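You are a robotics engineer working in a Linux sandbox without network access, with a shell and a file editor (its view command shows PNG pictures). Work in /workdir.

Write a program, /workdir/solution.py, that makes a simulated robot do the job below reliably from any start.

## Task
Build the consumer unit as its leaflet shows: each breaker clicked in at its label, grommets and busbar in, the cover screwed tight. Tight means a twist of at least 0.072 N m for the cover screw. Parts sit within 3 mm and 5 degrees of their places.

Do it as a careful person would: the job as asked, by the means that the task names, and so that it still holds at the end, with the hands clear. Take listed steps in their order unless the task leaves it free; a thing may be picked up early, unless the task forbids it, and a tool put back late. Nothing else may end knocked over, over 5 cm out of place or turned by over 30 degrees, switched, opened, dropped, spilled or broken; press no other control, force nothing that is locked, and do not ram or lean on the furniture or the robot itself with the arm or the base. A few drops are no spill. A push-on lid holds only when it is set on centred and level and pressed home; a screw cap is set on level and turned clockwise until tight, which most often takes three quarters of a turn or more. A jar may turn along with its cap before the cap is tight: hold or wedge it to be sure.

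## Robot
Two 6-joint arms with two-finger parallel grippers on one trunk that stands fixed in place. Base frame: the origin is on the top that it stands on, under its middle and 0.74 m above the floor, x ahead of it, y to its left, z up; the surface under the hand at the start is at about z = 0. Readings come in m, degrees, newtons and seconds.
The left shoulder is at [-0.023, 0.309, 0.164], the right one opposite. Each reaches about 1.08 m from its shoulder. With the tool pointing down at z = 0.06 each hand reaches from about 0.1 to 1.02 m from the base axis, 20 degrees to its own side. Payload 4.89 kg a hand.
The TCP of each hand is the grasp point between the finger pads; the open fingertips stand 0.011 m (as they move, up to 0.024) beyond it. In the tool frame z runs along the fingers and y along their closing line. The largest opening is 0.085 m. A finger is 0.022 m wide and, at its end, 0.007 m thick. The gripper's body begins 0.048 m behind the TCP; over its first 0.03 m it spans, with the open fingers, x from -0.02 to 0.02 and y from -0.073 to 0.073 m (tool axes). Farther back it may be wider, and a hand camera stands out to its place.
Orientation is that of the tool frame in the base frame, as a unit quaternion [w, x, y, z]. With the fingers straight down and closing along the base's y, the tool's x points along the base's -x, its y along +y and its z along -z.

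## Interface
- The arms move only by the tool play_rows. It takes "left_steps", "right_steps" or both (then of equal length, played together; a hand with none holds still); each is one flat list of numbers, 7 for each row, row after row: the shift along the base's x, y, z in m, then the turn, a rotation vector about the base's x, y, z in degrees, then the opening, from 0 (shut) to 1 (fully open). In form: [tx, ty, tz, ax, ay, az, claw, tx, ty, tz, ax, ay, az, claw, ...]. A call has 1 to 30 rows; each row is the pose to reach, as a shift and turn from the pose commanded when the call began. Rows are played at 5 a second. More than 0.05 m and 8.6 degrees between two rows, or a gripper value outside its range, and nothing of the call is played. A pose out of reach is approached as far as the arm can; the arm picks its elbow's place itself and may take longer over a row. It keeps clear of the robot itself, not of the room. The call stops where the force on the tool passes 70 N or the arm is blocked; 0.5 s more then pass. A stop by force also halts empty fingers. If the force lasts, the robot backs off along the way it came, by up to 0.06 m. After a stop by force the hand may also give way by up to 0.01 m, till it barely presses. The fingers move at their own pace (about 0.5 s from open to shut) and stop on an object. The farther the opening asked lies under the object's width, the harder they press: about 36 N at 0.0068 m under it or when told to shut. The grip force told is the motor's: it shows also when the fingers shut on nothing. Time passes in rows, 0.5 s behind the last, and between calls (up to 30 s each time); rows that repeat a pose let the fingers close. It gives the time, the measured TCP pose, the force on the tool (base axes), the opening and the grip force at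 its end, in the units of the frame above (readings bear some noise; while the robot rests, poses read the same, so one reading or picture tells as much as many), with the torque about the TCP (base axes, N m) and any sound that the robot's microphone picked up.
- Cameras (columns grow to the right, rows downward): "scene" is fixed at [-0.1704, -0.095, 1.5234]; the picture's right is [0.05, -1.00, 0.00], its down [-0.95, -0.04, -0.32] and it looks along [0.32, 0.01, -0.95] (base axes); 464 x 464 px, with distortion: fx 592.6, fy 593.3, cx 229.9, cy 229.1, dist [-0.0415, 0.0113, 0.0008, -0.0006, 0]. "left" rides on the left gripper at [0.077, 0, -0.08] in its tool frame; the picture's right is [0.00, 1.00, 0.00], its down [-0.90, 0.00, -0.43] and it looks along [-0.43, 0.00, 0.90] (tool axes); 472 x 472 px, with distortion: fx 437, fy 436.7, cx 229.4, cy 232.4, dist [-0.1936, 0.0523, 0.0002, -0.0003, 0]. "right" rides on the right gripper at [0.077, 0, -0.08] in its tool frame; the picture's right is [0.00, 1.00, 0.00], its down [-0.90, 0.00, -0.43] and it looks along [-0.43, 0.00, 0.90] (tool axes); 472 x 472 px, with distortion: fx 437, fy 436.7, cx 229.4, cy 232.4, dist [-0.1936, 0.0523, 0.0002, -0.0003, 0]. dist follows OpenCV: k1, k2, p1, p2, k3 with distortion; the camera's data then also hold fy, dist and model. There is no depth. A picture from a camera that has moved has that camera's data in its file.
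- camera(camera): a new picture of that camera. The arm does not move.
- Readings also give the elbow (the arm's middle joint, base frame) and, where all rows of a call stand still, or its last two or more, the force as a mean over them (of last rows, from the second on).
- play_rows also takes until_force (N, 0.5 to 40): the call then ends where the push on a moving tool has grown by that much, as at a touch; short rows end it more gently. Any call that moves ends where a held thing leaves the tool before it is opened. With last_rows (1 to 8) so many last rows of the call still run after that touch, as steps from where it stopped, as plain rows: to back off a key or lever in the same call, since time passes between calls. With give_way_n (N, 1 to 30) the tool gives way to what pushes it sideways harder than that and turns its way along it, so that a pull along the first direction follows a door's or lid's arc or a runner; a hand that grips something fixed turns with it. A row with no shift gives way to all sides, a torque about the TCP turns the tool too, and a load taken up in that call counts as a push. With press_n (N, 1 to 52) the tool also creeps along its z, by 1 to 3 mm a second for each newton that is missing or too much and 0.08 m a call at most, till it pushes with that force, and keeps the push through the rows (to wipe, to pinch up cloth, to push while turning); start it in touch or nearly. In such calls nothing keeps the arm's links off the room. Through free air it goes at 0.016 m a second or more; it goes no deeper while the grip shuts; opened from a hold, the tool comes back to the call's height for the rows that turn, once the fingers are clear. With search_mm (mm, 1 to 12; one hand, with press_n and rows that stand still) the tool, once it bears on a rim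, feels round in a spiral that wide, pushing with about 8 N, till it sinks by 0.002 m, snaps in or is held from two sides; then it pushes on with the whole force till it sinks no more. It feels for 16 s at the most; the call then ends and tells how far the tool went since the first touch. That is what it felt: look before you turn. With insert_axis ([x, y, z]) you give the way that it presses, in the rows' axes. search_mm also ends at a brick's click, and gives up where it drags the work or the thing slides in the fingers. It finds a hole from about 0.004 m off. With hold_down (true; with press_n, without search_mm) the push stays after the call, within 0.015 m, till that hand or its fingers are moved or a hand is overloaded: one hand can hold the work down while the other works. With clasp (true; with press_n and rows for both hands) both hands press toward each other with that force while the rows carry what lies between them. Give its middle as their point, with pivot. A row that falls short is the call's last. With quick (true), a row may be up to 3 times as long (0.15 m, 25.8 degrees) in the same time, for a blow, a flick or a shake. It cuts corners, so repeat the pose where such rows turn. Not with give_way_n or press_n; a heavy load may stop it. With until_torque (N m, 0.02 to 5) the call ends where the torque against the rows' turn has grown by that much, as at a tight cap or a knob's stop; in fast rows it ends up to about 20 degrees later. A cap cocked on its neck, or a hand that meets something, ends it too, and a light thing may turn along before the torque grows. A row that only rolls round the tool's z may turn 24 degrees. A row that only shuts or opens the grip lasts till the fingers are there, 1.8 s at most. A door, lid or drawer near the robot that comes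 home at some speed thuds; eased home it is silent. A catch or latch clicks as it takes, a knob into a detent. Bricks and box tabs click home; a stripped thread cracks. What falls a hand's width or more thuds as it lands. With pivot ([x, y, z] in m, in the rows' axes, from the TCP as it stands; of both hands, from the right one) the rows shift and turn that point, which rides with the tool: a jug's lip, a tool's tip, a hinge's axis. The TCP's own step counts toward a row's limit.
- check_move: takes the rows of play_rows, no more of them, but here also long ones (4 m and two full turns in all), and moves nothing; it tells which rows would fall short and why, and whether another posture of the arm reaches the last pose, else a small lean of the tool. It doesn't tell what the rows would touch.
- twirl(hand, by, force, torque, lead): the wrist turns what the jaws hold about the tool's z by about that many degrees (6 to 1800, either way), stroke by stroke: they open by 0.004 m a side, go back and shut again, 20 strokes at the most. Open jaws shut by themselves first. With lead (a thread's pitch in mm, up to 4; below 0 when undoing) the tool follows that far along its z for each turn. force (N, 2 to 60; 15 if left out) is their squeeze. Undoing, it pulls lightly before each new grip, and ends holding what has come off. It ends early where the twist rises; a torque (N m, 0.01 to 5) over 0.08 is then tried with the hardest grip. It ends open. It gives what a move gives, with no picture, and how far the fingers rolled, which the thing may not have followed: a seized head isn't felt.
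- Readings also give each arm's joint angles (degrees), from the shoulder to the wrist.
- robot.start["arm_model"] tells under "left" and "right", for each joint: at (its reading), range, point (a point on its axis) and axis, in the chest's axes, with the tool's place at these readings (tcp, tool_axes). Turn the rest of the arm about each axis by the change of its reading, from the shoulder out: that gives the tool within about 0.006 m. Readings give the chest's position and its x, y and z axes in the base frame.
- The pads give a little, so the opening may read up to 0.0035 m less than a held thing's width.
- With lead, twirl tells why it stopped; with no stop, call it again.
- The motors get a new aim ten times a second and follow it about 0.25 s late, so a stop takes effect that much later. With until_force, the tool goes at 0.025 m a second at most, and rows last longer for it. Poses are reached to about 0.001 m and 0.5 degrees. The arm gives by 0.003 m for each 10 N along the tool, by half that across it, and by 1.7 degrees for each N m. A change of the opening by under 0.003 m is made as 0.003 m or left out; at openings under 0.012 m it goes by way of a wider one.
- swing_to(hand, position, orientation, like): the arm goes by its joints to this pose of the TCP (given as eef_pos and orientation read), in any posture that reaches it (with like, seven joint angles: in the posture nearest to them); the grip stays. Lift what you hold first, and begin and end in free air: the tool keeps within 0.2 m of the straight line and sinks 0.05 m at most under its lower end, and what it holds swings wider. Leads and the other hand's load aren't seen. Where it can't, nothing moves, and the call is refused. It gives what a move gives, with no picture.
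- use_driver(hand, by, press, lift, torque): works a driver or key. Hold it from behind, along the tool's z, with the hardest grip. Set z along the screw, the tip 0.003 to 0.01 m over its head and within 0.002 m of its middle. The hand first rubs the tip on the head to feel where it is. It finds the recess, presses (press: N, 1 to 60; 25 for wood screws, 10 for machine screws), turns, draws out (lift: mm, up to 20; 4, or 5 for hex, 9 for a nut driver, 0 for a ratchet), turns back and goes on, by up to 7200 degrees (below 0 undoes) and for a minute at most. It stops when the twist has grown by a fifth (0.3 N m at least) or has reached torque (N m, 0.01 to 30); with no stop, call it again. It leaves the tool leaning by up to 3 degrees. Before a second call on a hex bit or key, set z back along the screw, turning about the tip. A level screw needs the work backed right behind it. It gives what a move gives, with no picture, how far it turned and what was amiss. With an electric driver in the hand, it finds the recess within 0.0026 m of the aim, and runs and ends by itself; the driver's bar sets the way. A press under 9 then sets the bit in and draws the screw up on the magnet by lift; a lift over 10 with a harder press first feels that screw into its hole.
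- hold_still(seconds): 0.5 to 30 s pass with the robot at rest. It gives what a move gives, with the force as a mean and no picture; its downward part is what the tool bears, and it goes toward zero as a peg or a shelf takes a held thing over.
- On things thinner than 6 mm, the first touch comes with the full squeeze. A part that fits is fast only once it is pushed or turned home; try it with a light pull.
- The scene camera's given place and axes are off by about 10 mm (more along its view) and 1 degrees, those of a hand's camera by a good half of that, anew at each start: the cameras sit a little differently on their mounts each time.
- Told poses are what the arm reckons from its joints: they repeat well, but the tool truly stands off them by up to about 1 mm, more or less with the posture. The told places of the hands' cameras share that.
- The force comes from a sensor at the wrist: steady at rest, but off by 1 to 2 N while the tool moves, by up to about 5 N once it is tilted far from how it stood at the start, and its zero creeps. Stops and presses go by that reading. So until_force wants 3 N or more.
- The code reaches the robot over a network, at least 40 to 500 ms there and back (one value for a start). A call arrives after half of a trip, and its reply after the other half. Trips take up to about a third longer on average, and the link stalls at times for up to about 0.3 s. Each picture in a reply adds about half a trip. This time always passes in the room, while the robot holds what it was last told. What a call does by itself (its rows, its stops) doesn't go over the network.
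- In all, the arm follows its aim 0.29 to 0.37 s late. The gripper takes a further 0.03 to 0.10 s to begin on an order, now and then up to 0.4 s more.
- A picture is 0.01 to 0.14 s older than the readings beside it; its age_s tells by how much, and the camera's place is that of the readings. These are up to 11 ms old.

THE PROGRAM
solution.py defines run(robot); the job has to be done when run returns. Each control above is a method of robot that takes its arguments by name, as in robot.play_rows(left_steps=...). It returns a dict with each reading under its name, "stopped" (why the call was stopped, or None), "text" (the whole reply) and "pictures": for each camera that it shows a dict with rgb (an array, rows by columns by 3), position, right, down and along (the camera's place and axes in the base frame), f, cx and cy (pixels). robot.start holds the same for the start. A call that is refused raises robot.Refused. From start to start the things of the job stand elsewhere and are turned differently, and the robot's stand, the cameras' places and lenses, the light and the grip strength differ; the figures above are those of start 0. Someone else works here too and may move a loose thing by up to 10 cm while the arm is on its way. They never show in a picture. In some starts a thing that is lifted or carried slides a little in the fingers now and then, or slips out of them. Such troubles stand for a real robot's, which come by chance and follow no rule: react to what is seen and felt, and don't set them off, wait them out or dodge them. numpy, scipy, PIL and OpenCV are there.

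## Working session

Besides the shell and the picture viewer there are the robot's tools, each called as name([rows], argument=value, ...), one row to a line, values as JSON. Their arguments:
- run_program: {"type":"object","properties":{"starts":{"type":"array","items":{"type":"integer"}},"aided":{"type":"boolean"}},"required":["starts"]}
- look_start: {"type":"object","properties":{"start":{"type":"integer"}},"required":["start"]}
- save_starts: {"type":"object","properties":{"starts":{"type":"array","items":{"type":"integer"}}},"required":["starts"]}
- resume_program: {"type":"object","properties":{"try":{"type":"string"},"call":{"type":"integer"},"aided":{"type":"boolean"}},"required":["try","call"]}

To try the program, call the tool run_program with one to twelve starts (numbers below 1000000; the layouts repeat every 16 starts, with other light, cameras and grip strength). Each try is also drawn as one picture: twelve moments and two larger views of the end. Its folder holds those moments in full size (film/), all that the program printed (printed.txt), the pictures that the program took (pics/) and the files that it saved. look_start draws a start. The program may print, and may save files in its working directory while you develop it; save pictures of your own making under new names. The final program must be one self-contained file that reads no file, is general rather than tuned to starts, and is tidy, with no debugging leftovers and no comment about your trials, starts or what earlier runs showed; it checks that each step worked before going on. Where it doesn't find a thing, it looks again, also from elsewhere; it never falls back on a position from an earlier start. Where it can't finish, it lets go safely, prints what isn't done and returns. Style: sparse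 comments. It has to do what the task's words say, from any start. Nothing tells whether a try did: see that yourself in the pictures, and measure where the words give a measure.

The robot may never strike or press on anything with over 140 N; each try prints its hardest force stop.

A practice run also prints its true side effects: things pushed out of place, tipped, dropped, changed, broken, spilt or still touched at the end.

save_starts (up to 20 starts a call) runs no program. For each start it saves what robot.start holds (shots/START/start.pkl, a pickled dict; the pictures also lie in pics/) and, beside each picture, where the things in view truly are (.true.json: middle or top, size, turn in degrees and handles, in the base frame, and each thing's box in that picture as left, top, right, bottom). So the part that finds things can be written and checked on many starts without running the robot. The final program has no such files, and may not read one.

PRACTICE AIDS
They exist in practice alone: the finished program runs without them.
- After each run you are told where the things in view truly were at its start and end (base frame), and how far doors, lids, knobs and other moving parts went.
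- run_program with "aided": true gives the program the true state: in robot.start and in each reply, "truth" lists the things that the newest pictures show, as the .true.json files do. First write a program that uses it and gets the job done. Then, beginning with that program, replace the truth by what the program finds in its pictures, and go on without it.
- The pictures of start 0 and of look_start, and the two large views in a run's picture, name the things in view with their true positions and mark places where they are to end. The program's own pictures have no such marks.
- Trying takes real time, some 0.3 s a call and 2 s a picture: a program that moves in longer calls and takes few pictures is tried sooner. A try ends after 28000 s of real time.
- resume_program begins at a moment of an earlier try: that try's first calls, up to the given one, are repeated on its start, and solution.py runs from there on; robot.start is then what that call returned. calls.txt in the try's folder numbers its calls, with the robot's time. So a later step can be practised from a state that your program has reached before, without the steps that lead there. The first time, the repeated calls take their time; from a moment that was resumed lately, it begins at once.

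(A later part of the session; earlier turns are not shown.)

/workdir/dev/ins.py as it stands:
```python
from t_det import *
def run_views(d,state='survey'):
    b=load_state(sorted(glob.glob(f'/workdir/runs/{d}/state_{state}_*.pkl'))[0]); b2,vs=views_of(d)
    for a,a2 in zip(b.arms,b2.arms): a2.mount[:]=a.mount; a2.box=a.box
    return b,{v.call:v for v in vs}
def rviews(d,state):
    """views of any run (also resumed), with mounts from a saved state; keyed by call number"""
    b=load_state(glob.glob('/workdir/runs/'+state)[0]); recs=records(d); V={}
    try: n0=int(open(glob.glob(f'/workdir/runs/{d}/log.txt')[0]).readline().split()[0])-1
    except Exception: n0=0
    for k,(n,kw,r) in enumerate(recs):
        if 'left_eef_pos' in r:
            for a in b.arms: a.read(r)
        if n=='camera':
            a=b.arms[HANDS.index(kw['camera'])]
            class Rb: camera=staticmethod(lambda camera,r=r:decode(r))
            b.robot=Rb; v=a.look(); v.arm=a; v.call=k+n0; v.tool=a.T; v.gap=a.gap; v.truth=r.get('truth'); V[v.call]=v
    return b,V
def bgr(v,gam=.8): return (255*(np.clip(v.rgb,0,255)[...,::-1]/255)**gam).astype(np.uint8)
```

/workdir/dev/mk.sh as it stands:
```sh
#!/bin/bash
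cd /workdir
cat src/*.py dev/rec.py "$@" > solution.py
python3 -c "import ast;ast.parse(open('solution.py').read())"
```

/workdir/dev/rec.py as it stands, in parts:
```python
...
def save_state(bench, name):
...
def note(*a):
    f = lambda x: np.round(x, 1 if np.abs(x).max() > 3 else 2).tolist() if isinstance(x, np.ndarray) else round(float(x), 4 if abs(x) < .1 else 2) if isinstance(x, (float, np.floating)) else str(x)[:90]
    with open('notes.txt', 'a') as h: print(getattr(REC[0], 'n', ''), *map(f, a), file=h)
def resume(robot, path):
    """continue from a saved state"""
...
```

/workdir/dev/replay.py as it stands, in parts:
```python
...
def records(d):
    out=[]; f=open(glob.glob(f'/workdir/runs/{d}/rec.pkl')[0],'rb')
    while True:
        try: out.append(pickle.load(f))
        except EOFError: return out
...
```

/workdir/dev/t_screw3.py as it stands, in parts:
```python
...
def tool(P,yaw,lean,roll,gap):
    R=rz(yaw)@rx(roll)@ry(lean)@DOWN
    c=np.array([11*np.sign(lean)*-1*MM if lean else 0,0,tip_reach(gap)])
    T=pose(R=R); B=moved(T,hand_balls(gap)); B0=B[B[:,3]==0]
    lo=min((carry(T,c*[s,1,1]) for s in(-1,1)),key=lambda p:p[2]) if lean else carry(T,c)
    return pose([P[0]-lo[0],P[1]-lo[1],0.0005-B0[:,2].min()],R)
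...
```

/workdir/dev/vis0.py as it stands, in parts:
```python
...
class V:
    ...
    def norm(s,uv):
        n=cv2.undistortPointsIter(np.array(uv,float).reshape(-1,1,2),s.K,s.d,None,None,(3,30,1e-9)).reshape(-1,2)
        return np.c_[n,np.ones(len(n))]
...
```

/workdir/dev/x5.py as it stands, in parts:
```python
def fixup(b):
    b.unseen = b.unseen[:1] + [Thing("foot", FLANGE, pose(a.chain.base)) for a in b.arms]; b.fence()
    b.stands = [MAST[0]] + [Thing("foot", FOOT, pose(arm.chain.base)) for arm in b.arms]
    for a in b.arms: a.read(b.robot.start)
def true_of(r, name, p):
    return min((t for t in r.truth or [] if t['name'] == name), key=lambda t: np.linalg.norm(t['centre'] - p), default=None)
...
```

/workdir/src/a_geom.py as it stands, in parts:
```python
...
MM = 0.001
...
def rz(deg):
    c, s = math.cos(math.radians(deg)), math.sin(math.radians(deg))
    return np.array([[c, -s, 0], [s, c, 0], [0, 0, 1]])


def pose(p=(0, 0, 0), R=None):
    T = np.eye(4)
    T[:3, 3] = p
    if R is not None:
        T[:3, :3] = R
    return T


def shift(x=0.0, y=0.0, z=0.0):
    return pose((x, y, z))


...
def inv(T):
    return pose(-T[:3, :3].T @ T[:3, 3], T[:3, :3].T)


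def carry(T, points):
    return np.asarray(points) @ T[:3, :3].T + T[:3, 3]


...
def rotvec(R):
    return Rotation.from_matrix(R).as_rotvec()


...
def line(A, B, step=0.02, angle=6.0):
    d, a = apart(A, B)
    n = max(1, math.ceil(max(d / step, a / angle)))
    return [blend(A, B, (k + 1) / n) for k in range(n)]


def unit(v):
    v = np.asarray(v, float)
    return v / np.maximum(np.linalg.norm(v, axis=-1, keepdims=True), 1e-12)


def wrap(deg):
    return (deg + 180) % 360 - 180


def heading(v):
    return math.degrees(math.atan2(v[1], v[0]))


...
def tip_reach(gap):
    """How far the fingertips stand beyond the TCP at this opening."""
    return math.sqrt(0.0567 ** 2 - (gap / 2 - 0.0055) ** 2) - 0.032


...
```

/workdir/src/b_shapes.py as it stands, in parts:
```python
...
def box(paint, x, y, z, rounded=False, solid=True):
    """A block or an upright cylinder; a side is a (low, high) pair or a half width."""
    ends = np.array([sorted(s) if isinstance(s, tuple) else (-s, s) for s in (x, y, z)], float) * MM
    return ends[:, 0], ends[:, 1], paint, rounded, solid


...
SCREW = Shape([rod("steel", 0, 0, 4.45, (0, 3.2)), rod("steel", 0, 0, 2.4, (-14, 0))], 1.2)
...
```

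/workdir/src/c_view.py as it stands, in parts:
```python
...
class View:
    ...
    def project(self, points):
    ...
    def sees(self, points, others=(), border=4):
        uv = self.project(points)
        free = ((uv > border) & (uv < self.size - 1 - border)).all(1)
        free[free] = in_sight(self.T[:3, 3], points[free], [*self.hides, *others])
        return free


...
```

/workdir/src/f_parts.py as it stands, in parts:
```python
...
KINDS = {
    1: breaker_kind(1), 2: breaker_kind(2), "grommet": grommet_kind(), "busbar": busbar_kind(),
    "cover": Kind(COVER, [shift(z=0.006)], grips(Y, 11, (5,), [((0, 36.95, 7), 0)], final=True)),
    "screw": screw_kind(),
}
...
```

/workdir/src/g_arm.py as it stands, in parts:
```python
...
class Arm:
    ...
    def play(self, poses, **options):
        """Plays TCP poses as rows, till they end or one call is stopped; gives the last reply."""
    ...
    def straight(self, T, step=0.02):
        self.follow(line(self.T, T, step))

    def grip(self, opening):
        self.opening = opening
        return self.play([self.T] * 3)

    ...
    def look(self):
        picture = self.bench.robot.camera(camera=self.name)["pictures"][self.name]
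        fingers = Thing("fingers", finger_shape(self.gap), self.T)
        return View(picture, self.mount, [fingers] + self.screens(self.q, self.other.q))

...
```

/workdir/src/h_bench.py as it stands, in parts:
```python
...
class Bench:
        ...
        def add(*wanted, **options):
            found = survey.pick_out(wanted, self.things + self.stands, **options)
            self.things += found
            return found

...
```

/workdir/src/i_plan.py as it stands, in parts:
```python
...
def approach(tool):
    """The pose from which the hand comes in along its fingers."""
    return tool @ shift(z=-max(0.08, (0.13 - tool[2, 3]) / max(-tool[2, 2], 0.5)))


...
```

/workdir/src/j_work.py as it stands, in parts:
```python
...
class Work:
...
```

View /workdir/v/a.png

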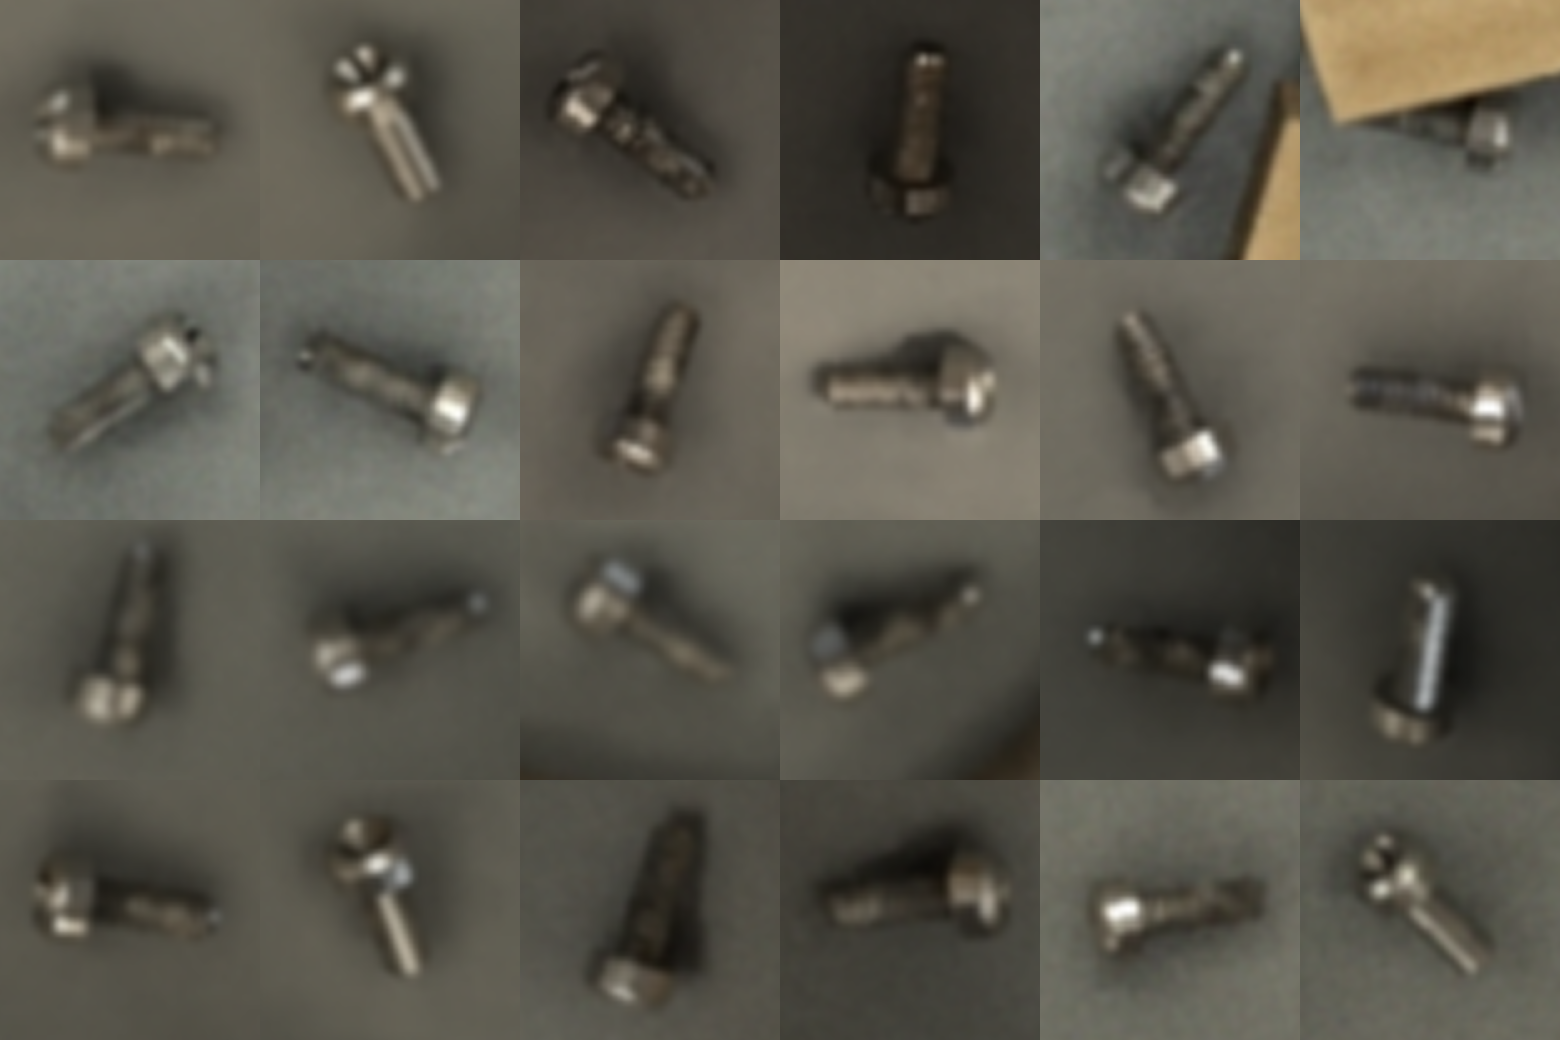

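```bash
cd /workdir/dev; cat > t_s2.py <<'EOF'
from t_s1 import *
def screw_marks(rs=2.25, rh=4.3, top=3.8):
    # profile (radius, z)
    return [(rs,-13.6,0),(rh,0,top)]
def silhouette(T, eye, prof):
    """points on the outline and inner/outer points"""
    e=carry(inv(T),eye); side=unit(np.cross(Z,e)); 
    P=[];N=[]
    for r,a,b in prof:
        for z in np.arange(a+0.5,b,1.0):
            for s in(-1,1): P.append((s*r*side+z*Z)); N.append(s*side)
    face=np.cross(side,Z)  # toward eye in plane
    up=np.sign(e[2])
    for r,z,o,lo in((prof[0][0]-.3,prof[0][1]-.2,-1,0),(prof[1][0]-.5,prof[1][2],1,0),(prof[1][0],0,-1,prof[0][0]+.5)):
        for t in np.arange(-r+.4,r,0.9):
            if abs(t)<lo: continue
            d=math.sqrt(r*r-t*t); w=-o*up
            P.append(t*side+w*d*face+z*Z); N.append(unit(t/r*side*abs(e[2])/np.linalg.norm(e)+o*Z*max(d/r,.2)))
    return carry(T,np.array(P)*MM),np.array(N)@T[:3,:3].T
def maps(v,k):
    L=np.log(v.rgb.mean(2)+12); gx,gy=(cv2.Sobel(L,cv2.CV_32F,*d)/8 for d in((1,0),(0,1)))
    lap=np.abs(L-cv2.GaussianBlur(L,(0,0),1.5)); 
    return np.dstack([gx,gy,cv2.GaussianBlur(lap,(0,0),.8)]).astype(np.float32)
def match(p,vs,others,reach=6,yaws=range(0,360,6),step=.5,prm=(0.04,0.5,0.5,0.015),prof=screw_marks()):
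    k,al,be,kb=prm; g=np.arange(-reach,reach+.01,step)*MM; S=np.stack(np.meshgrid(g,g,[0],indexing='ij'),-1).reshape(-1,3)
    M=[maps(v,k) for v in vs]; out=np.zeros((len(yaws),len(S),3)); Ts=[]
    rest=KINDS['screw'].rests[0]; rest=pose(-carry(rest,SCREW.centre)*[1,1,0])@rest
    for i,y in enumerate(yaws):
        T=pose(p*[1,1,0],rz(y))@rest; Ts.append(T)
        for v,m in zip(vs,M):
            P,N=silhouette(T,v.T[:3,3],prof); ok=v.sees(P,others); P,N=P[ok],N[ok]
            if len(P)<10: continue
            uv=v.project(P); n=unit(v.project(P+1e-4*N)-uv); d=v.project(p+S)-v.project(p); px=np.linalg.norm(v.project(p+MM*v.T[:3,0])-v.project(p))
            smp=lambda o: cv2.remap(m,(uv+o*px*n+d[:,None]).astype(np.float32),None,cv2.INTER_LINEAR)
            a=smp(0); e=np.abs((a[...,:2]*n).sum(-1)); out[i,:,0]+=(e/(e+k)).sum(1)/len(ok)
            b=smp(-1.2)[...,2]; out[i,:,1]+=(b/(b+kb)).sum(1)/len(ok)
            b=smp(1.8)[...,2]; out[i,:,2]+=(b/(b+kb)).sum(1)/len(ok)
    return out/len(vs),Ts,S
if __name__=='__main__':
    R=[]
    for s,p,t,vs,things in D:
        R.append([(t,list(range(0,360,4)),*match(p,w,things,yaws=range(0,360,4))) for w in ([vs]+[[v] for v in vs])])
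    for al,be in((0,0),(.5,.5),(1,1),(.5,1),(0,1),(1,.5),(2,2),(1,2)):
        two,one,f,tr=[],[],[],[]
        for rr in R:
            for j,(t,Y_,o,Ts,S) in enumerate(rr):
                sc=o@[1,al,-be]; i,k=np.unravel_index(sc.argmax(),sc.shape)
                if t is None:
                    if j==0: f.append(sc.max())
                    continue
                (one if j else two).append(int(wrap(Y_[i]-t['yaw'])))
                if j==0: tr.append(sc.max())
        print(al,be,two,'\n   ',one,'\n   true',np.round(sorted(tr)[:4],2),'false',np.round(sorted(f)[-4:],2))
EOF
export OMP_NUM_THREADS=1 OPENBLAS_NUM_THREADS=1; time python3 t_s2.py
```

```text
0 0 [123, -121, -179, 123, 128, -130, 176, 179, -124, 172, -177, -179] 
    [119, 127, -125, -129, -179, -179, 123, 123, 128, 120, -126, -122, -180, -168, -177, 171, -116, -128, 176, -168, -177, -177, -171, -179] 
   true [0.56 0.57 0.59 0.59] false [0.46 0.51 0.52 0.67]
0.5 0.5 [123, -121, -179, 123, 128, -130, 176, 179, -124, 172, -177, -179] 
    [123, 127, -125, -129, -179, -179, 123, 123, 120, 128, -126, -122, -180, -180, 179, 171, -116, -128, -180, -180, -177, 175, 177, -179] 
   true [0.71 0.73 0.74 0.74] false [0.51 0.59 0.6  0.73]
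1 1 [123, -121, -179, 123, 128, -122, -180, 179, -124, -180, -177, -179] 
    [123, 123, -125, -125, -179, -179, 123, 123, 120, 128, -126, -122, -180, -180, 179, 175, -124, -128, -176, -180, -177, 175, 177, -179] 
   true [0.84 0.87 0.89 0.9 ] false [0.64 0.67 0.73 0.81]
0.5 1 [123, -121, -179, 123, 128, -122, -180, 179, -124, -180, -177, -179] 
    [123, 123, -125, -125, -179, -179, 123, 123, 120, 128, -126, -122, -180, -180, 179, 175, -128, -128, -180, -180, -177, 175, 177, -179] 
   true [0.45 0.49 0.5  0.5 ] false [0.32 0.36 0.4  0.46]
0 1 [123, -121, -179, 123, 128, -122, 176, 179, -124, -180, -177, -179] 
    [123, 123, -125, -125, -179, -179, 123, 123, 120, 128, -126, -122, -172, 4, 179, 175, -128, -128, -180, -180, -177, 175, 177, -179] 
   true [0.06 0.1  0.1  0.1 ] false [0.01 0.06 0.08 0.13]
1 0.5 [123, -121, -179, 123, 128, -130, -180, 179, -124, -180, -177, -179] 
    [123, 127, -125, -129, -179, -179, 123, 123, 120, 120, -126, -122, -180, -180, 179, 175, -124, -128, -176, -180, -177, 175, 177, -179] 
   true [1.09 1.13 1.13 1.13] false [0.84 0.9  0.93 1.09]
2 2 [123, -125, -179, 123, 128, -122, -180, -173, -124, -180, -177, -179] 
    [123, 123, -125, -125, -179, -175, 123, 123, 120, -96, -130, -122, -176, -180, 179, 179, -124, -128, -176, -180, -177, 175, 177, 177] 
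   true [1.07 1.2  1.21 1.22] false [0.89 0.92 1.01 1.01]
1 2 [123, -125, -179, 123, 128, -122, -180, -173, -124, -180, -177, -179] 
    [123, 123, -125, -125, -179, -175, 123, 123, 120, -96, -122, -122, -176, -180, 179, 175, -124, -128, -180, -180, 19, 175, 177, -179] 
   true [0.28 0.39 0.42 0.45] false [0.24 0.25 0.27 0.35]
real	0m36.640s
user	0m36.456s
sys	0m0.180s
```

```bash
cd /workdir/dev; cat > t_s3.py <<'EOF'
from t_s2 import *
ims=[]
for s,p,t,vs,things in D:
    if t is not None: continue
    o,Ts,S=match(p,vs,things); sc=o@[1,.5,-.5]; i,k=np.unravel_index(sc.argmax(),sc.shape)
    print(s,p.round(3),len(vs),round(sc.max(),2),o[i,k].round(2),round(np.median(sc.max(1)),2))
    if sc.max()>.45:
      for v in vs:
        u=v.project(p+S[k]); k_=3; ims.append(cv2.warpAffine(bgr(v,1),np.array([[k_,0,100-u[0]*k_],[0,k_,100-u[1]*k_]]),(200,200),flags=cv2.INTER_CUBIC))
while len(ims)%6: ims.append(ims[0]*0)
cv2.imwrite('/workdir/v/a.png',np.vstack([np.hstack(ims[i:i+6]) for i in range(0,len(ims),6)]))
for s,p,t,vs,things in D:
    if t is None: continue
    o,Ts,S=match(p,vs,things); sc=o@[1,.5,-.5]; i,k=np.unravel_index(sc.argmax(),sc.shape)
    print(s,round(sc.max(),2),o[i,k].round(2),round(np.median(sc.max(1)),2),((carry(Ts[i],SCREW.centre)+S[k]-t['centre'])/MM).round(1))
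EOF
python3 t_s3.py
```

```text
16 [ 0.668 -0.517  0.003] 2 0.26 [0.23 0.37 0.29] 0.18
16 [ 0.46  -0.381  0.003] 2 0.73 [0.66 0.72 0.57] 0.52
20 [0.668 0.59  0.003] 2 0.15 [0.14 0.23 0.21] 0.11
20 [0.618 0.592 0.003] 2 0.34 [0.26 0.48 0.31] 0.24
20 [0.572 0.594 0.003] 2 0.11 [0.1  0.18 0.16] 0.1
22 [0.522 0.599 0.003] 2 0.51 [0.38 0.65 0.4 ] 0.43
24 [0.624 0.644 0.003] 2 0.41 [0.35 0.59 0.46] 0.33
24 [ 0.236 -0.032  0.003] 2 0.6 [0.5  0.61 0.42] 0.48
24 [0.572 0.646 0.003] 2 0.07 [0.06 0.16 0.14] 0.06
26 [ 0.6   -0.59   0.003] 2 0.36 [0.34 0.49 0.44] 0.3
26 [0.58  0.598 0.003] 2 0.14 [0.14 0.18 0.17] 0.11
26 [0.624 0.588 0.003] 2 0.07 [0.06 0.15 0.14] 0.06
29 [ 0.258 -0.394  0.003] 2 0.59 [0.51 0.6  0.46] 0.45
29 [ 0.286 -0.492  0.003] 2 0.44 [0.41 0.53 0.47] 0.36
29 [ 0.624 -0.59   0.003] 2 0.49 [0.43 0.66 0.55] 0.42
16 0.8 [0.59 0.82 0.41] 0.52 [0.5 0.1 0.1]
16 0.77 [0.59 0.84 0.48] 0.48 [ 1.  -1.4  0.1]
20 0.74 [0.59 0.8  0.51] 0.51 [ 1.5  0.9 -0.9]
20 0.75 [0.58 0.79 0.47] 0.48 [1.  0.4 0.1]
22 0.78 [0.61 0.82 0.48] 0.55 [0.  1.4 0.1]
22 0.81 [0.62 0.84 0.46] 0.5 [1.  0.9 0.1]
24 0.74 [0.56 0.78 0.43] 0.48 [-2.5 -0.2 -0.9]
24 0.7 [0.53 0.77 0.44] 0.52 [-3.   0.3 -0.9]
26 0.8 [0.62 0.85 0.47] 0.51 [ 0.5 -0.   0.1]
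26 0.79 [0.58 0.84 0.42] 0.52 [ 0.  -0.5 -0.9]
29 0.72 [0.61 0.79 0.56] 0.55 [ 0.   0.  -0.9]
29 0.79 [0.63 0.82 0.49] 0.49 [-1.  -0.5 -0.9]
```

View /workdir/v/a.png

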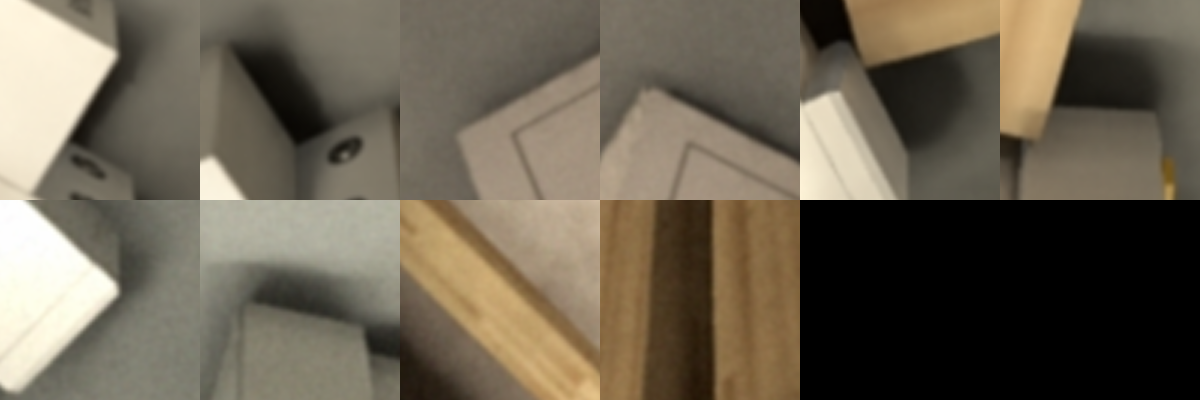

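```bash
cd /workdir; cat > dev/e9.py <<'EOF'
def run(robot):
    r, b = resume(robot, '014_start12/state_held_349.pkl'); fixup(b); w = Work(b)
    move, p = b.move, b.part; arm, grip = move.arm, move.grip
    goal = arm.box @ move.target @ grip.T
    c = np.array([0.4, 1.2]); head = None
    for e in [(1.2, 0), (-1.2, 0), (0, 1.2), (0, -1.2), (1, 1), (-1, -1), (1.6, 0), (0, 1.7), (0, -1.7), (-2, 0), (0, 2.3), (0, -2.3)]:
        d = c + e
        at = lambda z, d=d: shift(d[0] * MM, d[1] * MM, (z + 7) * MM) @ goal
        arm.play([shift(0.003, 0.003) @ at(8), at(8), at(5), at(5)]); F0 = arm.force
        reply = arm.play(line(arm.T, at(-9), 0.001), until_force=3)
        z = (arm.T - at(0))[2, 3] / MM
        note('probe', e, bool(reply['stopped']), (arm.T - at(0, c))[:3, 3] / MM, arm.force - F0)
        if z > 0.8: 
            arm.play(line(arm.T, at(8), 0.004)); continue
        arm.grip(grip.opening); arm.play([arm.T] * 3); arm.look()
        t = true_of(r, 'cover screw', goal[:3, 3]); note('   ', np.array(t['centre']) / MM, t['tilt'], t['foot_top_z'])
        if t['foot_top_z'][0] > 0.078 or t['tilt'] > 3: break
        arm.play([shift(0.003, 0.003, 0.002) @ at(-7.4, c), at(-7.4, c), at(-7.4, c)]); arm.grip(0); note('   regrip', (arm.T - at(0, c))[:3, 3] / MM, arm.gap)
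        arm.play(line(arm.T, at(8, c), 0.003))
    arm.load = None
    arm.straight(approach(arm.T)); arm.look()
    p.T = b.box.T @ move.target; b.things.append(p); save_state(b, 'screw')
EOF
dev/mk.sh dev/x5.py dev/e9.py
```

```text
(no output)
```

resume_program(try="014_start12", call=349, aided=true)

```text
start 12: the program ran to its end; ended at 765 s after 26 calls; force stops 0; side effects: none; picture: runs/021_start12/film.png
truly, at the start (base frame, m): comb busbar middle [0.129, -0.042, 0.014], turned -33.0 degrees; cable grommet middle [0.097, 0.177, 0.015], turned -2.0 degrees; cable grommet middle [0.175, 0.155, 0.015], turned -164.0 degrees; cable grommet middle [0.101, 0.025, 0.015], turned -148.0 degrees; consumer unit cover middle [0.373, 0.295, 0.013], turned -108.0 degrees; main switch middle [0.359, -0.318, 0.041], turned -87.0 degrees; earth leakage breaker middle [0.15, -0.212, 0.018], turned 172.0 degrees; oven breaker middle [0.183, -0.326, 0.041], turned -97.0 degrees; hob breaker middle [0.369, -0.203, 0.041], turned -87.0 degrees; socket breaker middle [0.355, -0.419, 0.041], turned -91.0 degrees; fan breaker middle [0.253, -0.274, 0.041], turned -96.0 degrees; lighting breaker middle [0.422, -0.264, 0.041], turned -89.0 degrees; blanking piece middle [0.336, -0.382, 0.036], turned -89.0 degrees; cover screw middle [0.182, 0.401, 0.003], turned 50.0 degrees; electric cross screwdriver middle [0.523, -0.306, 0.159], turned -94.0 degrees; way bar (green end pushed in: it drives in; red: o middle [0.519, -0.305, 0.108], slid to 0.005 (shut -0.005, open 0.005)
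truly, at the end (base frame, m): cable grommet middle [0.429, 0.046, 0.067], turned 90.0 degrees; cable grommet middle [0.429, -0.075, 0.067], turned -90.0 degrees; cable grommet middle [0.429, -0.014, 0.067], turned -90.0 degrees; consumer unit cover middle [0.355, -0.015, 0.09], turned -90.0 degrees; main switch middle [0.355, 0.057, 0.058], turned -90.0 degrees; earth leakage breaker middle [0.355, 0.021, 0.058], turned -90.0 degrees; oven breaker middle [0.355, -0.006, 0.058], turned -90.0 degrees; hob breaker middle [0.355, -0.024, 0.058], turned -90.0 degrees; socket breaker middle [0.355, -0.042, 0.058], turned -90.0 degrees; fan breaker middle [0.355, -0.06, 0.058], turned -90.0 degrees; lighting breaker middle [0.355, -0.078, 0.058], turned -90.0 degrees; blanking piece middle [0.355, -0.096, 0.053], turned -90.0 degrees; cover screw middle [0.182, 0.401, 0.003], turned 50.0 degrees; cover screw middle [0.356, -0.114, 0.089], turned -52.0 degrees; consumer unit leaflet middle [0.603, 0.121, 0.133], turned -91.0 degrees
truly, parts that move: way bar (green end pushed in: it drives in; red: o slides from -5 (shut) to 5 (open) mm: 5 at the start, 5 to 5 on the way, 5 at the end
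```

```bash
cd /workdir; cat runs/021_start12/notes.txt
```

```text
351 probe (1.2, 0) True [2.12, -0.41, 1.63] [0.4, 0.1, 0.5]
354 probe (-1.2, 0) True [-0.5, -0.1, -6.6] [3.6, 1.4, -0.6]
357     [355.0, -119.0, 86.0] 0 [0.077, 0.095]
359    regrip [0.0, 0.8, -7.6] 0.0087
362 probe (0, 1.2) True [0.0, 1.1, -7.3] [0.0, 1.2, -0.6]
365     [355.0, -119.0, 86.0] 0 [0.077, 0.095]
367    regrip [-0.1, -0.0, -7.3] 0.0087
370 probe (0, -1.2) True [0.42, -0.91, -0.87] [0.3, -0.1, 0.9]
373     [356.0, -114.0, 89.0] 65 [0.08, 0.098]
```

```bash
cd /workdir; echo S0; grep -v "plan\|locate\|down\|gap" runs/010_start0/notes.txt | head -24 | cut -c1-130; echo S12; grep -v "plan\|locate\|down\|gap\|eased\|press 32" runs/010_start12/notes.txt | cut -c1-120 | awk 'NR<=9 || (NR>=28 && NR<=48)'; grep -v "plan\|locate\|down\|gap\|eased" runs/010_start12/notes.txt | cut -c1-120 | tail -n 32
```

```text
S0
58 in hand 0.67 81.4 [-2.18, -1.37, -0.15] [-0.02, -2.25, -0.0]
58 box 0.74 271.2 [0.05, -0.1, -0.05] [0.03, 0.03, 0.05]
59 way (0, 0, 0.034) False [-0.5, -0.9, 33.7] [0.1, -0.09, -0.19] [-0.1, 0.0, 1.1]
60 touch True [-0.5, -0.3, 27.7] [0.1, -0.09, -0.19] [-0.2, 0.0, 1.5]
61 press 10 None [-0.5, -0.2, 27.6] [0.01, 0.15, -0.19] [-1.6, 0.4, 8.7] 
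62 press 25 None [2.0, 0.2, 22.4] [0.18, -0.17, -0.19] [-4.5, -4.9, 20.8] 
63 eased [1.2, 0.4, 22.4] [0.1, -0.25, -0.19] [-0.6, -3.3, 3.9]
64 in hand 0.63 84.4 [1.03, 0.13, -1.96] [0.02, 1.47, -0.04]
67 box 0.76 342.8 [-0.05, -0.24, -0.2] [-0.04, 0.09, -0.03]
67 seated 0.46 79.2 [-0.08, -0.34, 0.24] [0.86, -0.34, -1.92]
75 in hand 0.72 94.4 [-1.81, 1.43, 0.48] [-0.19, -0.99, 0.09]
75 box 0.72 255.2 [-0.09, -0.47, -0.12] [-0.08, 0.03, -0.06]
76 way (0, 0, 0.034) False [0.2, 0.4, 34.4] [0.4, -0.0, 0.17] [0.1, -0.1, 0.6]
77 touch True [0.5, 0.2, 28.4] [0.32, -0.08, 0.16] [-0.3, -0.1, 1.4]
78 press 10 None [0.6, 0.3, 28.2] [0.32, -0.24, 0.0] [-2.0, 1.6, 10.1] 
79 press 25 None [-1.9, 0.5, 20.8] [0.24, 0.16, 0.0] [-3.6, 9.8, 19.0] 
80 eased [-0.8, 0.6, 20.5] [0.32, 0.24, 0.0] [-0.5, 2.8, 3.6]
81 in hand 0.63 103.2 [1.4, -0.1, -3.2] [0.18, 2.22, -0.05]
84 box 0.67 312.2 [0.07, -0.3, -0.1] [-0.09, 0.04, -0.04]
84 seated 0.42 53.0 [2.03, 0.29, 0.58] [-0.03, 0.6, 0.42]
94 in hand 0.69 86.0 [-0.27, 1.27, -0.09] [-0.34, -0.27, -0.01]
94 box 0.71 294.2 [0.11, -0.28, 0.1] [-0.04, -0.02, -0.02]
95 way (0, 0, 0.034) False [0.5, 0.2, 33.5] [-0.11, 0.13, 0.21] [-0.4, 0.1, 0.6]
96 touch True [0.4, 0.1, 28.1] [-0.11, 0.13, 0.21] [0.0, 0.3, 1.3]
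S12
62 in hand 0.67 83.4 [-0.75, 0.17, 0.24] [-0.23, -0.66, 0.02]
62 box 0.72 237.2 [-0.09, -0.03, -0.03] [0.02, -0.1, -0.01]
63 way (0, 0, 0.034) False [-0.3, 0.0, 33.9] [0.1, -0.13, -0.11] [0.2, 0.2, 0.5]
64 touch True [-0.2, -0.2, 27.8] [0.1, -0.13, -0.11] [0.5, -0.7, 1.0]
65 press 10 None [0.5, -0.1, 17.5] [0.18, -0.37, -0.03] [0.1, -4.4, 3.1] 
66 press 25 None [0.29, 0.26, -0.35] [0.18, -0.21, -0.03] [-3.9, -5.0, 24.2] 
68 in hand 0.6 81.4 [-0.23, -0.29, 0.24] [0.09, -0.38, -0.16]
71 box 0.74 298.4 [-0.28, -0.27, -0.25] [-0.03, 0.0, -0.02]
71 seated 0.78 125.8 [0.4, -0.08, -0.58] [-0.34, -0.88, -0.02]
119 box 0.76 249.2 [0.5, -0.56, -0.07] [-0.06, 0.08, -0.05]
119 seated 0.79 112.0 [0.47, 0.35, 0.76] [-0.16, -0.82, -0.06]
129 in hand 0.62 213.4 [0.33, 0.24, -0.05] [-0.01, 0.11, 0.12]
129 box 0.79 355.2 [0.1, -0.03, -0.19] [0.01, -0.1, 0.01]
130 way (0.002, 0, 0.012) False [2.2, 0.4, 12.1] [0.13, -0.25, 0.09] [0.3, 0.1, -1.4]
131 way (0, 0, 0.008) False [-0.3, 0.2, 8.0] [-0.03, 0.24, 0.09] [0.5, 0.7, -1.5]
132 touch True [-0.44, 0.27, 1.03] [-0.03, 0.24, -0.4] [0.1, 0.3, -1.1]
133 press 10 None [-0.44, 0.37, 0.82] [-0.2, 0.08, -0.4] [-1.8, -1.9, 7.5] 
134 press 20 None [0.06, 0.17, 0.02] [-0.11, -0.0, -0.4] [-4.1, -4.2, 19.6] heard: snap
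137 in hand 0.58 217.2 [-0.26, -0.47, 0.41] [0.0, 0.4, 0.04]
140 box 0.72 391.6 [0.26, -0.05, -0.15] [0.02, -0.06, -0.02]
140 seated 0.58 270.6 [0.09, -0.14, -0.53] [-0.14, 0.09, -0.26]
150 in hand 0.73 109.2 [-1.19, -0.48, 0.1] [0.24, 0.01, 0.02]
152 set stopped in row 11 (left hand): the force on the tool changed by as much as was asked; the  [0.4, -0.22, 0.28] [-
165 in hand 0.62 213.4 [0.42, -0.21, -0.24] [0.07, 0.19, 0.15]
165 box 0.78 241.6 [0.29, -0.27, -0.06] [-0.0, -0.15, -0.02]
166 way (0.002, 0, 0.012) False [2.3, 0.1, 12.0] [-0.1, 0.03, 0.08] [-0.1, 0.6, -1.7]
167 way (0, 0, 0.008) False [0.2, -0.5, 8.6] [-0.1, 0.03, 0.08] [0.1, 0.5, -1.9]
168 touch True [0.3, 0.37, 1.73] [0.31, 0.12, 0.08] [0.5, 0.2, -2.0]
169 press 10 None [-0.1, 0.47, 1.43] [0.23, 0.03, 0.08] [-1.1, -1.4, 7.3] 
170 press 20 None [0.2, 0.06, 0.33] [-0.02, -0.05, -0.08] [-3.4, -4.3, 15.4] heard: snap
276 box 0.75 354.2 [-0.02, 0.1, 0.07] [-0.03, -0.04, 0.0]
276 seated 0.67 219.8 [-0.18, 0.05, 0.03] [0.07, 0.08, 0.45]
285 in hand 0.72 125.0 [-0.19, 0.14, -0.09] [-0.02, 0.06, 0.01]
285 box 0.7 134.8 [0.05, 0.09, -0.14] [-0.02, -0.03, -0.01]
286 way (0.002, 0, 0.066) False [2.8, 0.2, 65.8] [-0.15, -0.05, -0.02] [0.3, 0.6, 0.3]
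287 way (0, 0, 0.064) False [-0.0, -0.2, 64.0] [0.41, 0.03, -0.02] [0.6, -0.3, 0.0]
288 way (0, 0, 0.008) False [-0.1, 0.3, 8.7] [-0.15, -0.05, -0.1] [0.2, 0.3, 0.3]
289 touch True [0.11, 0.39, 1.01] [-0.24, -0.13, -0.1] [-0.1, 0.0, 0.6]
290 press 10 None [0.01, 0.59, 0.81] [-0.24, -0.13, -0.1] [-2.0, -1.2, 8.5] 
291 press 20 None [0.51, -0.13, -0.17] [-0.15, 0.11, 0.14] [-3.4, -3.3, 19.6] heard: snap
292 press 32 None [0.01, 0.18, -1.06] [0.17, 0.28, 0.06] [-5.9, -4.8, 30.5] 
294 in hand 0.39 126.0 [1.53, -0.13, -1.14] [0.15, 0.89, -0.07]
297 box 0.74 181.0 [-0.08, 0.13, -0.03] [0.02, -0.02, -0.02]
297 seated 0.73 73.6 [-0.01, -0.06, 0.27] [-0.08, 0.13, 0.2]
305 in hand 0.71 101.0 [0.14, -0.11, -0.24] [-0.0, 0.49, 0.03]
305 box 0.71 133.0 [0.22, -0.14, -0.3] [-0.01, -0.05, 0.09]
306 way (0, 0, 0.013) False [-0.5, -0.4, 12.7] [0.05, 0.13, 0.09] [0.1, 0.4, -1.4]
307 touch True [-0.04, -0.01, 0.77] [0.39, -0.12, 0.16] [0.0, 0.2, -1.3]
308 press 10 None [-0.34, 0.02, 0.72] [0.17, -0.12, 0.16] [-2.1, 1.0, 8.1] 
309 press 20 None [-0.33, 0.27, 0.59] [0.5, -0.1, 0.05] [-4.0, -0.6, 18.0] 
310 press 32 None [-0.32, 1.0, -2.01] [0.98, -0.08, -0.06] [-6.0, -7.9, 33.6] 
312 in hand 0.68 101.0 [0.31, -0.22, -2.82] [0.07, -0.45, -0.04]
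315 box 0.76 188.0 [-0.02, 0.05, -0.22] [0.06, -0.06, 0.05]
315 seated 0.79 138.4 [0.06, 0.12, 1.83] [0.87, -0.59, 0.24]
324 in hand 0.66 92.6 [0.08, 0.09, 0.49] [0.08, 0.3, -0.15]
324 box 0.88 4.0 [-0.0, -0.78, 0.09] [-0.01, 0.01, 0.04]
325 way (0, 0, 0.012) False [-0.2, -0.6, 11.6] [0.14, -0.08, 0.07] [0.8, -0.5, -1.2]
326 touch True [-0.1, -0.0, 4.6] [-0.1, 0.17, -0.18] [0.4, 0.3, -1.4]
327 press 8 None [-0.13, 0.03, -0.19] [-0.18, 0.08, -0.18] [-0.5, 1.4, 8.1] 
329 in hand 0.6 83.2 [0.04, 0.23, -0.09] [-0.24, 0.21, -0.13]
332 box 0.61 3.0 [-0.35, 0.0, 0.0] [0.0, -0.0, 0.0]
332 seated 0.75 239.6 [0.57, -0.48, 0.7] [-0.32, -0.21, 0.03]
```

```bash
cd /workdir/dev; grep "locate\|down" ../runs/010_start0/notes.txt | head -6 | cut -c1-120; cat > t_g1.py <<'EOF'
from ins import *
ims=[]
for d,calls in(('010_start0',(58,75,94)),('010_start12',(62,))):
    b,V=rviews(d,d+'/state_survey_*')
    for c in calls:
        v=V[c]; t=min((t for t in v.truth if t['name']=='cable grommet'),key=lambda t:np.linalg.norm(t['centre']-v.tool[:3,3]))
        print(d,c,v.arm.name,v.gap,(carry(inv(v.tool),np.array(t['centre']))/MM).round(1),t['yaw'],round(heading(v.tool[:3,0]),1),t['tilt'], (v.mount[:3,3]/MM).round(1),np.degrees(rotvec(v.mount[:3,:3])).round(2))
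        u=v.project(v.tool[:3,3]); k=2.2; im=cv2.warpAffine(bgr(v,.55),np.array([[k,0,220-u[0]*k],[0,k,330-u[1]*k]]),(440,560),flags=cv2.INTER_CUBIC)
        tip=tip_reach(v.gap)
        for s in(-1,1):
            P=carry(v.tool,np.array([[.011,s*v.gap/2,tip-.03],[.011,s*v.gap/2,tip],[-.011,s*v.gap/2,tip]]))
            cv2.polylines(im,[np.round(((v.project(P)-u)*k+[220,330])*16).astype(np.int32)],False,(0,255,0),1,cv2.LINE_AA,4)
        ims.append(im)
cv2.imwrite('/workdir/v/a.png',np.hstack(ims))
EOF
python3 t_g1.py
```

```text
52 locate grommet 0.77 131.6 [-0.34, -0.15, -0.06] 0.14
54 down None [0.2, 0.44, -0.01] 0.32
69 locate grommet 0.75 131.6 [-0.59, 0.06, -0.04] 0.3
71 down None [0.37, -0.42, 0.33] 0.17
87 locate grommet 0.75 131.2 [-1.15, -0.19, -0.02] 0.31
89 down None [0.51, 0.34, -0.22] 0.38
010_start0 58 left 0.0087 [-1.3 -0.2 23. ] -90.0 89.8 1 [ 1.5 -0.8 -3.8] [-0.14  0.42 -0.2 ]
010_start0 75 left 0.0087 [ 4.3  0.3 28. ] 90.0 -90.0 1 [ 1.5 -0.8 -3.8] [-0.14  0.42 -0.2 ]
010_start0 94 left 0.0087 [ 6.7  0.2 27. ] -90.0 -89.8 0 [ 1.5 -0.8 -3.8] [-0.14  0.42 -0.2 ]
010_start12 62 right 0.0087 [ 0.3  0.3 22.9] 90.0 90.3 1 [1.1 4.9 3.4] [-0.21 -0.08  0.07]
```

View /workdir/v/a.png

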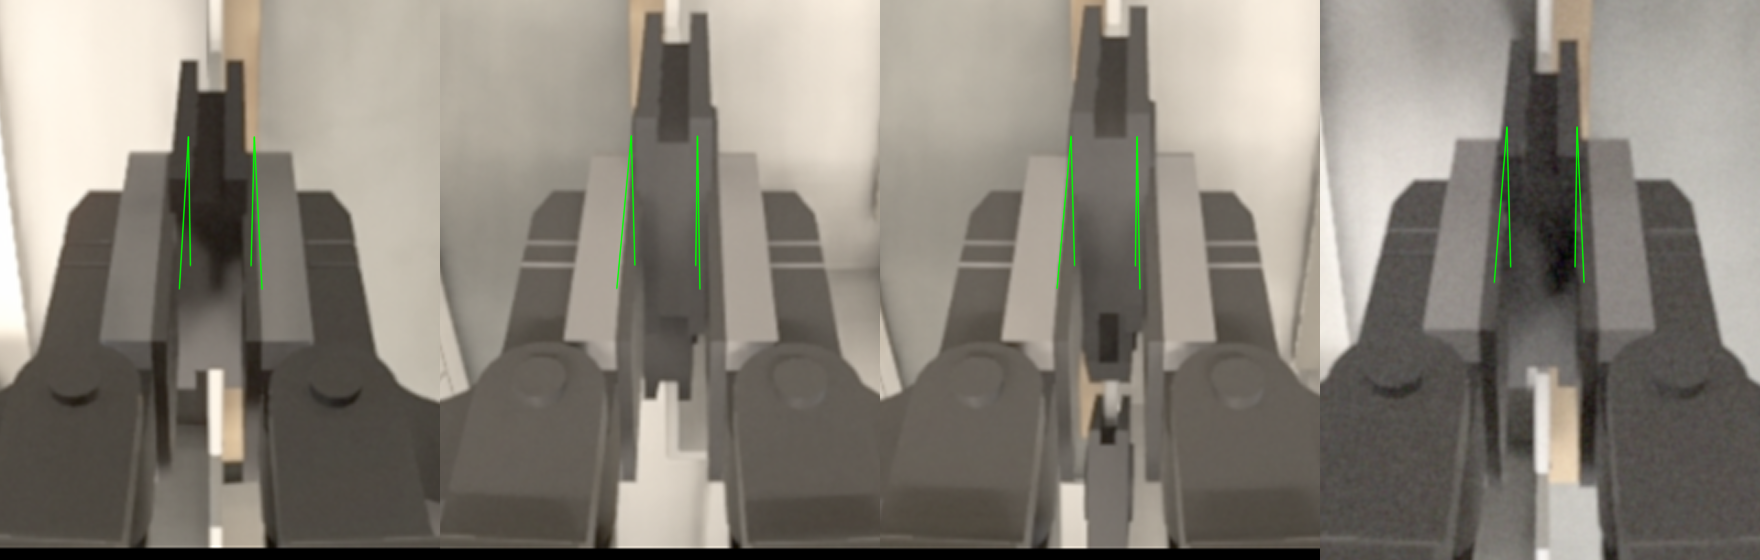

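```bash
cd /workdir/dev; python3 - <<'EOF'
from ins import *
seen=set()
for d in ['019_start12','010_start12','010_start2']:
  for n,kw,r in records(d):
    for t in r.get('truth') or []:
        k=(t['name'],tuple(sorted(t)))
        if k not in seen and ('handles' in t or 'screwdriver' in t['name'] or 'centre' not in t or 'block' in t['name'] or 'base' in t['name'] or 'rack' in t['name']): seen.add(k); print({a:b for a,b in t.items() if a!='box'})
EOF
tail -n 5 ../runs/010_start2/notes.txt | cut -c1-150; tail -n 4 ../runs/010_start2/log.txt | cut -c1-400; grep -h "locate" ../runs/010_start{2,12}/notes.txt | awk '{print $3,$(NF-5),$(NF-4)}' | tr '\n' ';'
```

```text
{'name': 'electric cross screwdriver', 'centre': [0.523, -0.306, 0.159], 'size': [0.042, 0.042, 0.134], 'yaw': -94.0, 'tilt': 0, 'foot_top_z': [0.092, 0.226]}
{'name': 'tool block', 'centre': [0.524, -0.306, 0.035], 'size': [0.105, 0.07, 0.07], 'yaw': -94.0, 'tilt': 0, 'foot_top_z': [0.0, 0.07]}
{'name': 'electric cross screwdriver shaft', 'centre': [0.524, -0.306, 0.055], 'moves': 'turns', 'axis': [-0.01, 0.0, 1.0], 'pivot': [0.524, -0.306, 0.006], 'now': 0.0, 'shut_open': [0.0, 360.0]}
298 seated 0.79 118.8 [-0.26, 0.08, -0.6] [0.07, 0.13, 0.02]
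298 plan busbar left True 1.21
300 locate busbar 0.66 163.8 [0.44, 1.2, 0.1] 0.31
302 down None [-0.15, -0.32, -0.16] 0.23
303 gap 0.0221 0.0214
301 618.3 play_rows left 3 {} [0.1345, 0.0347, 0.0998] [-0.1, 0.4, 0.9] 0.0355 
302 621.8 play_rows left 14 {'until_force': 6} [0.1339, 0.0345, 0.0395] [-0.3, 0.8, 0.6] 0.0355 
303 623.2 play_rows left 3 {} [0.1339, 0.0345, 0.0397] [-0.1, 1.0, 1.1] 0.0221 
304 625.2 play_rows left 7 {} [0.1335, 0.0347, 0.153] [-0.1, 1.2, 0.4] 0.0 heard: thud | stopped in row 7 (left hand): the held thing left the tool; the commanded pose is now the measured one
grommet 0.74 107.2;grommet 0.77 103.8;grommet 0.77 108.8;main 0.7 297.8;main 0.64 289.8;earth 0.68 280.2;earth 0.7 283.6;oven 0.77 220.8;hob 0.69 222.6;socket 0.76 213.8;fan 0.71 220.2;lighting 0.7 218.8;blanking 0.84 153.6;busbar 0.66 163.8;grommet 0.72 132.8;grommet 0.77 142.4;grommet 0.8 131.6;grommet 0.82 120.6;main 0.65 281.6;earth 0.7 288.0;earth 0.69 282.2;oven 0.75 218.8;hob 0.73 219.8;socket 0.72 214.8;fan 0.71 214.8;lighting 0.74 219.8;blanking 0.8 146.6;busbar 0.66 136.4;cover 0.8 239.6;
```

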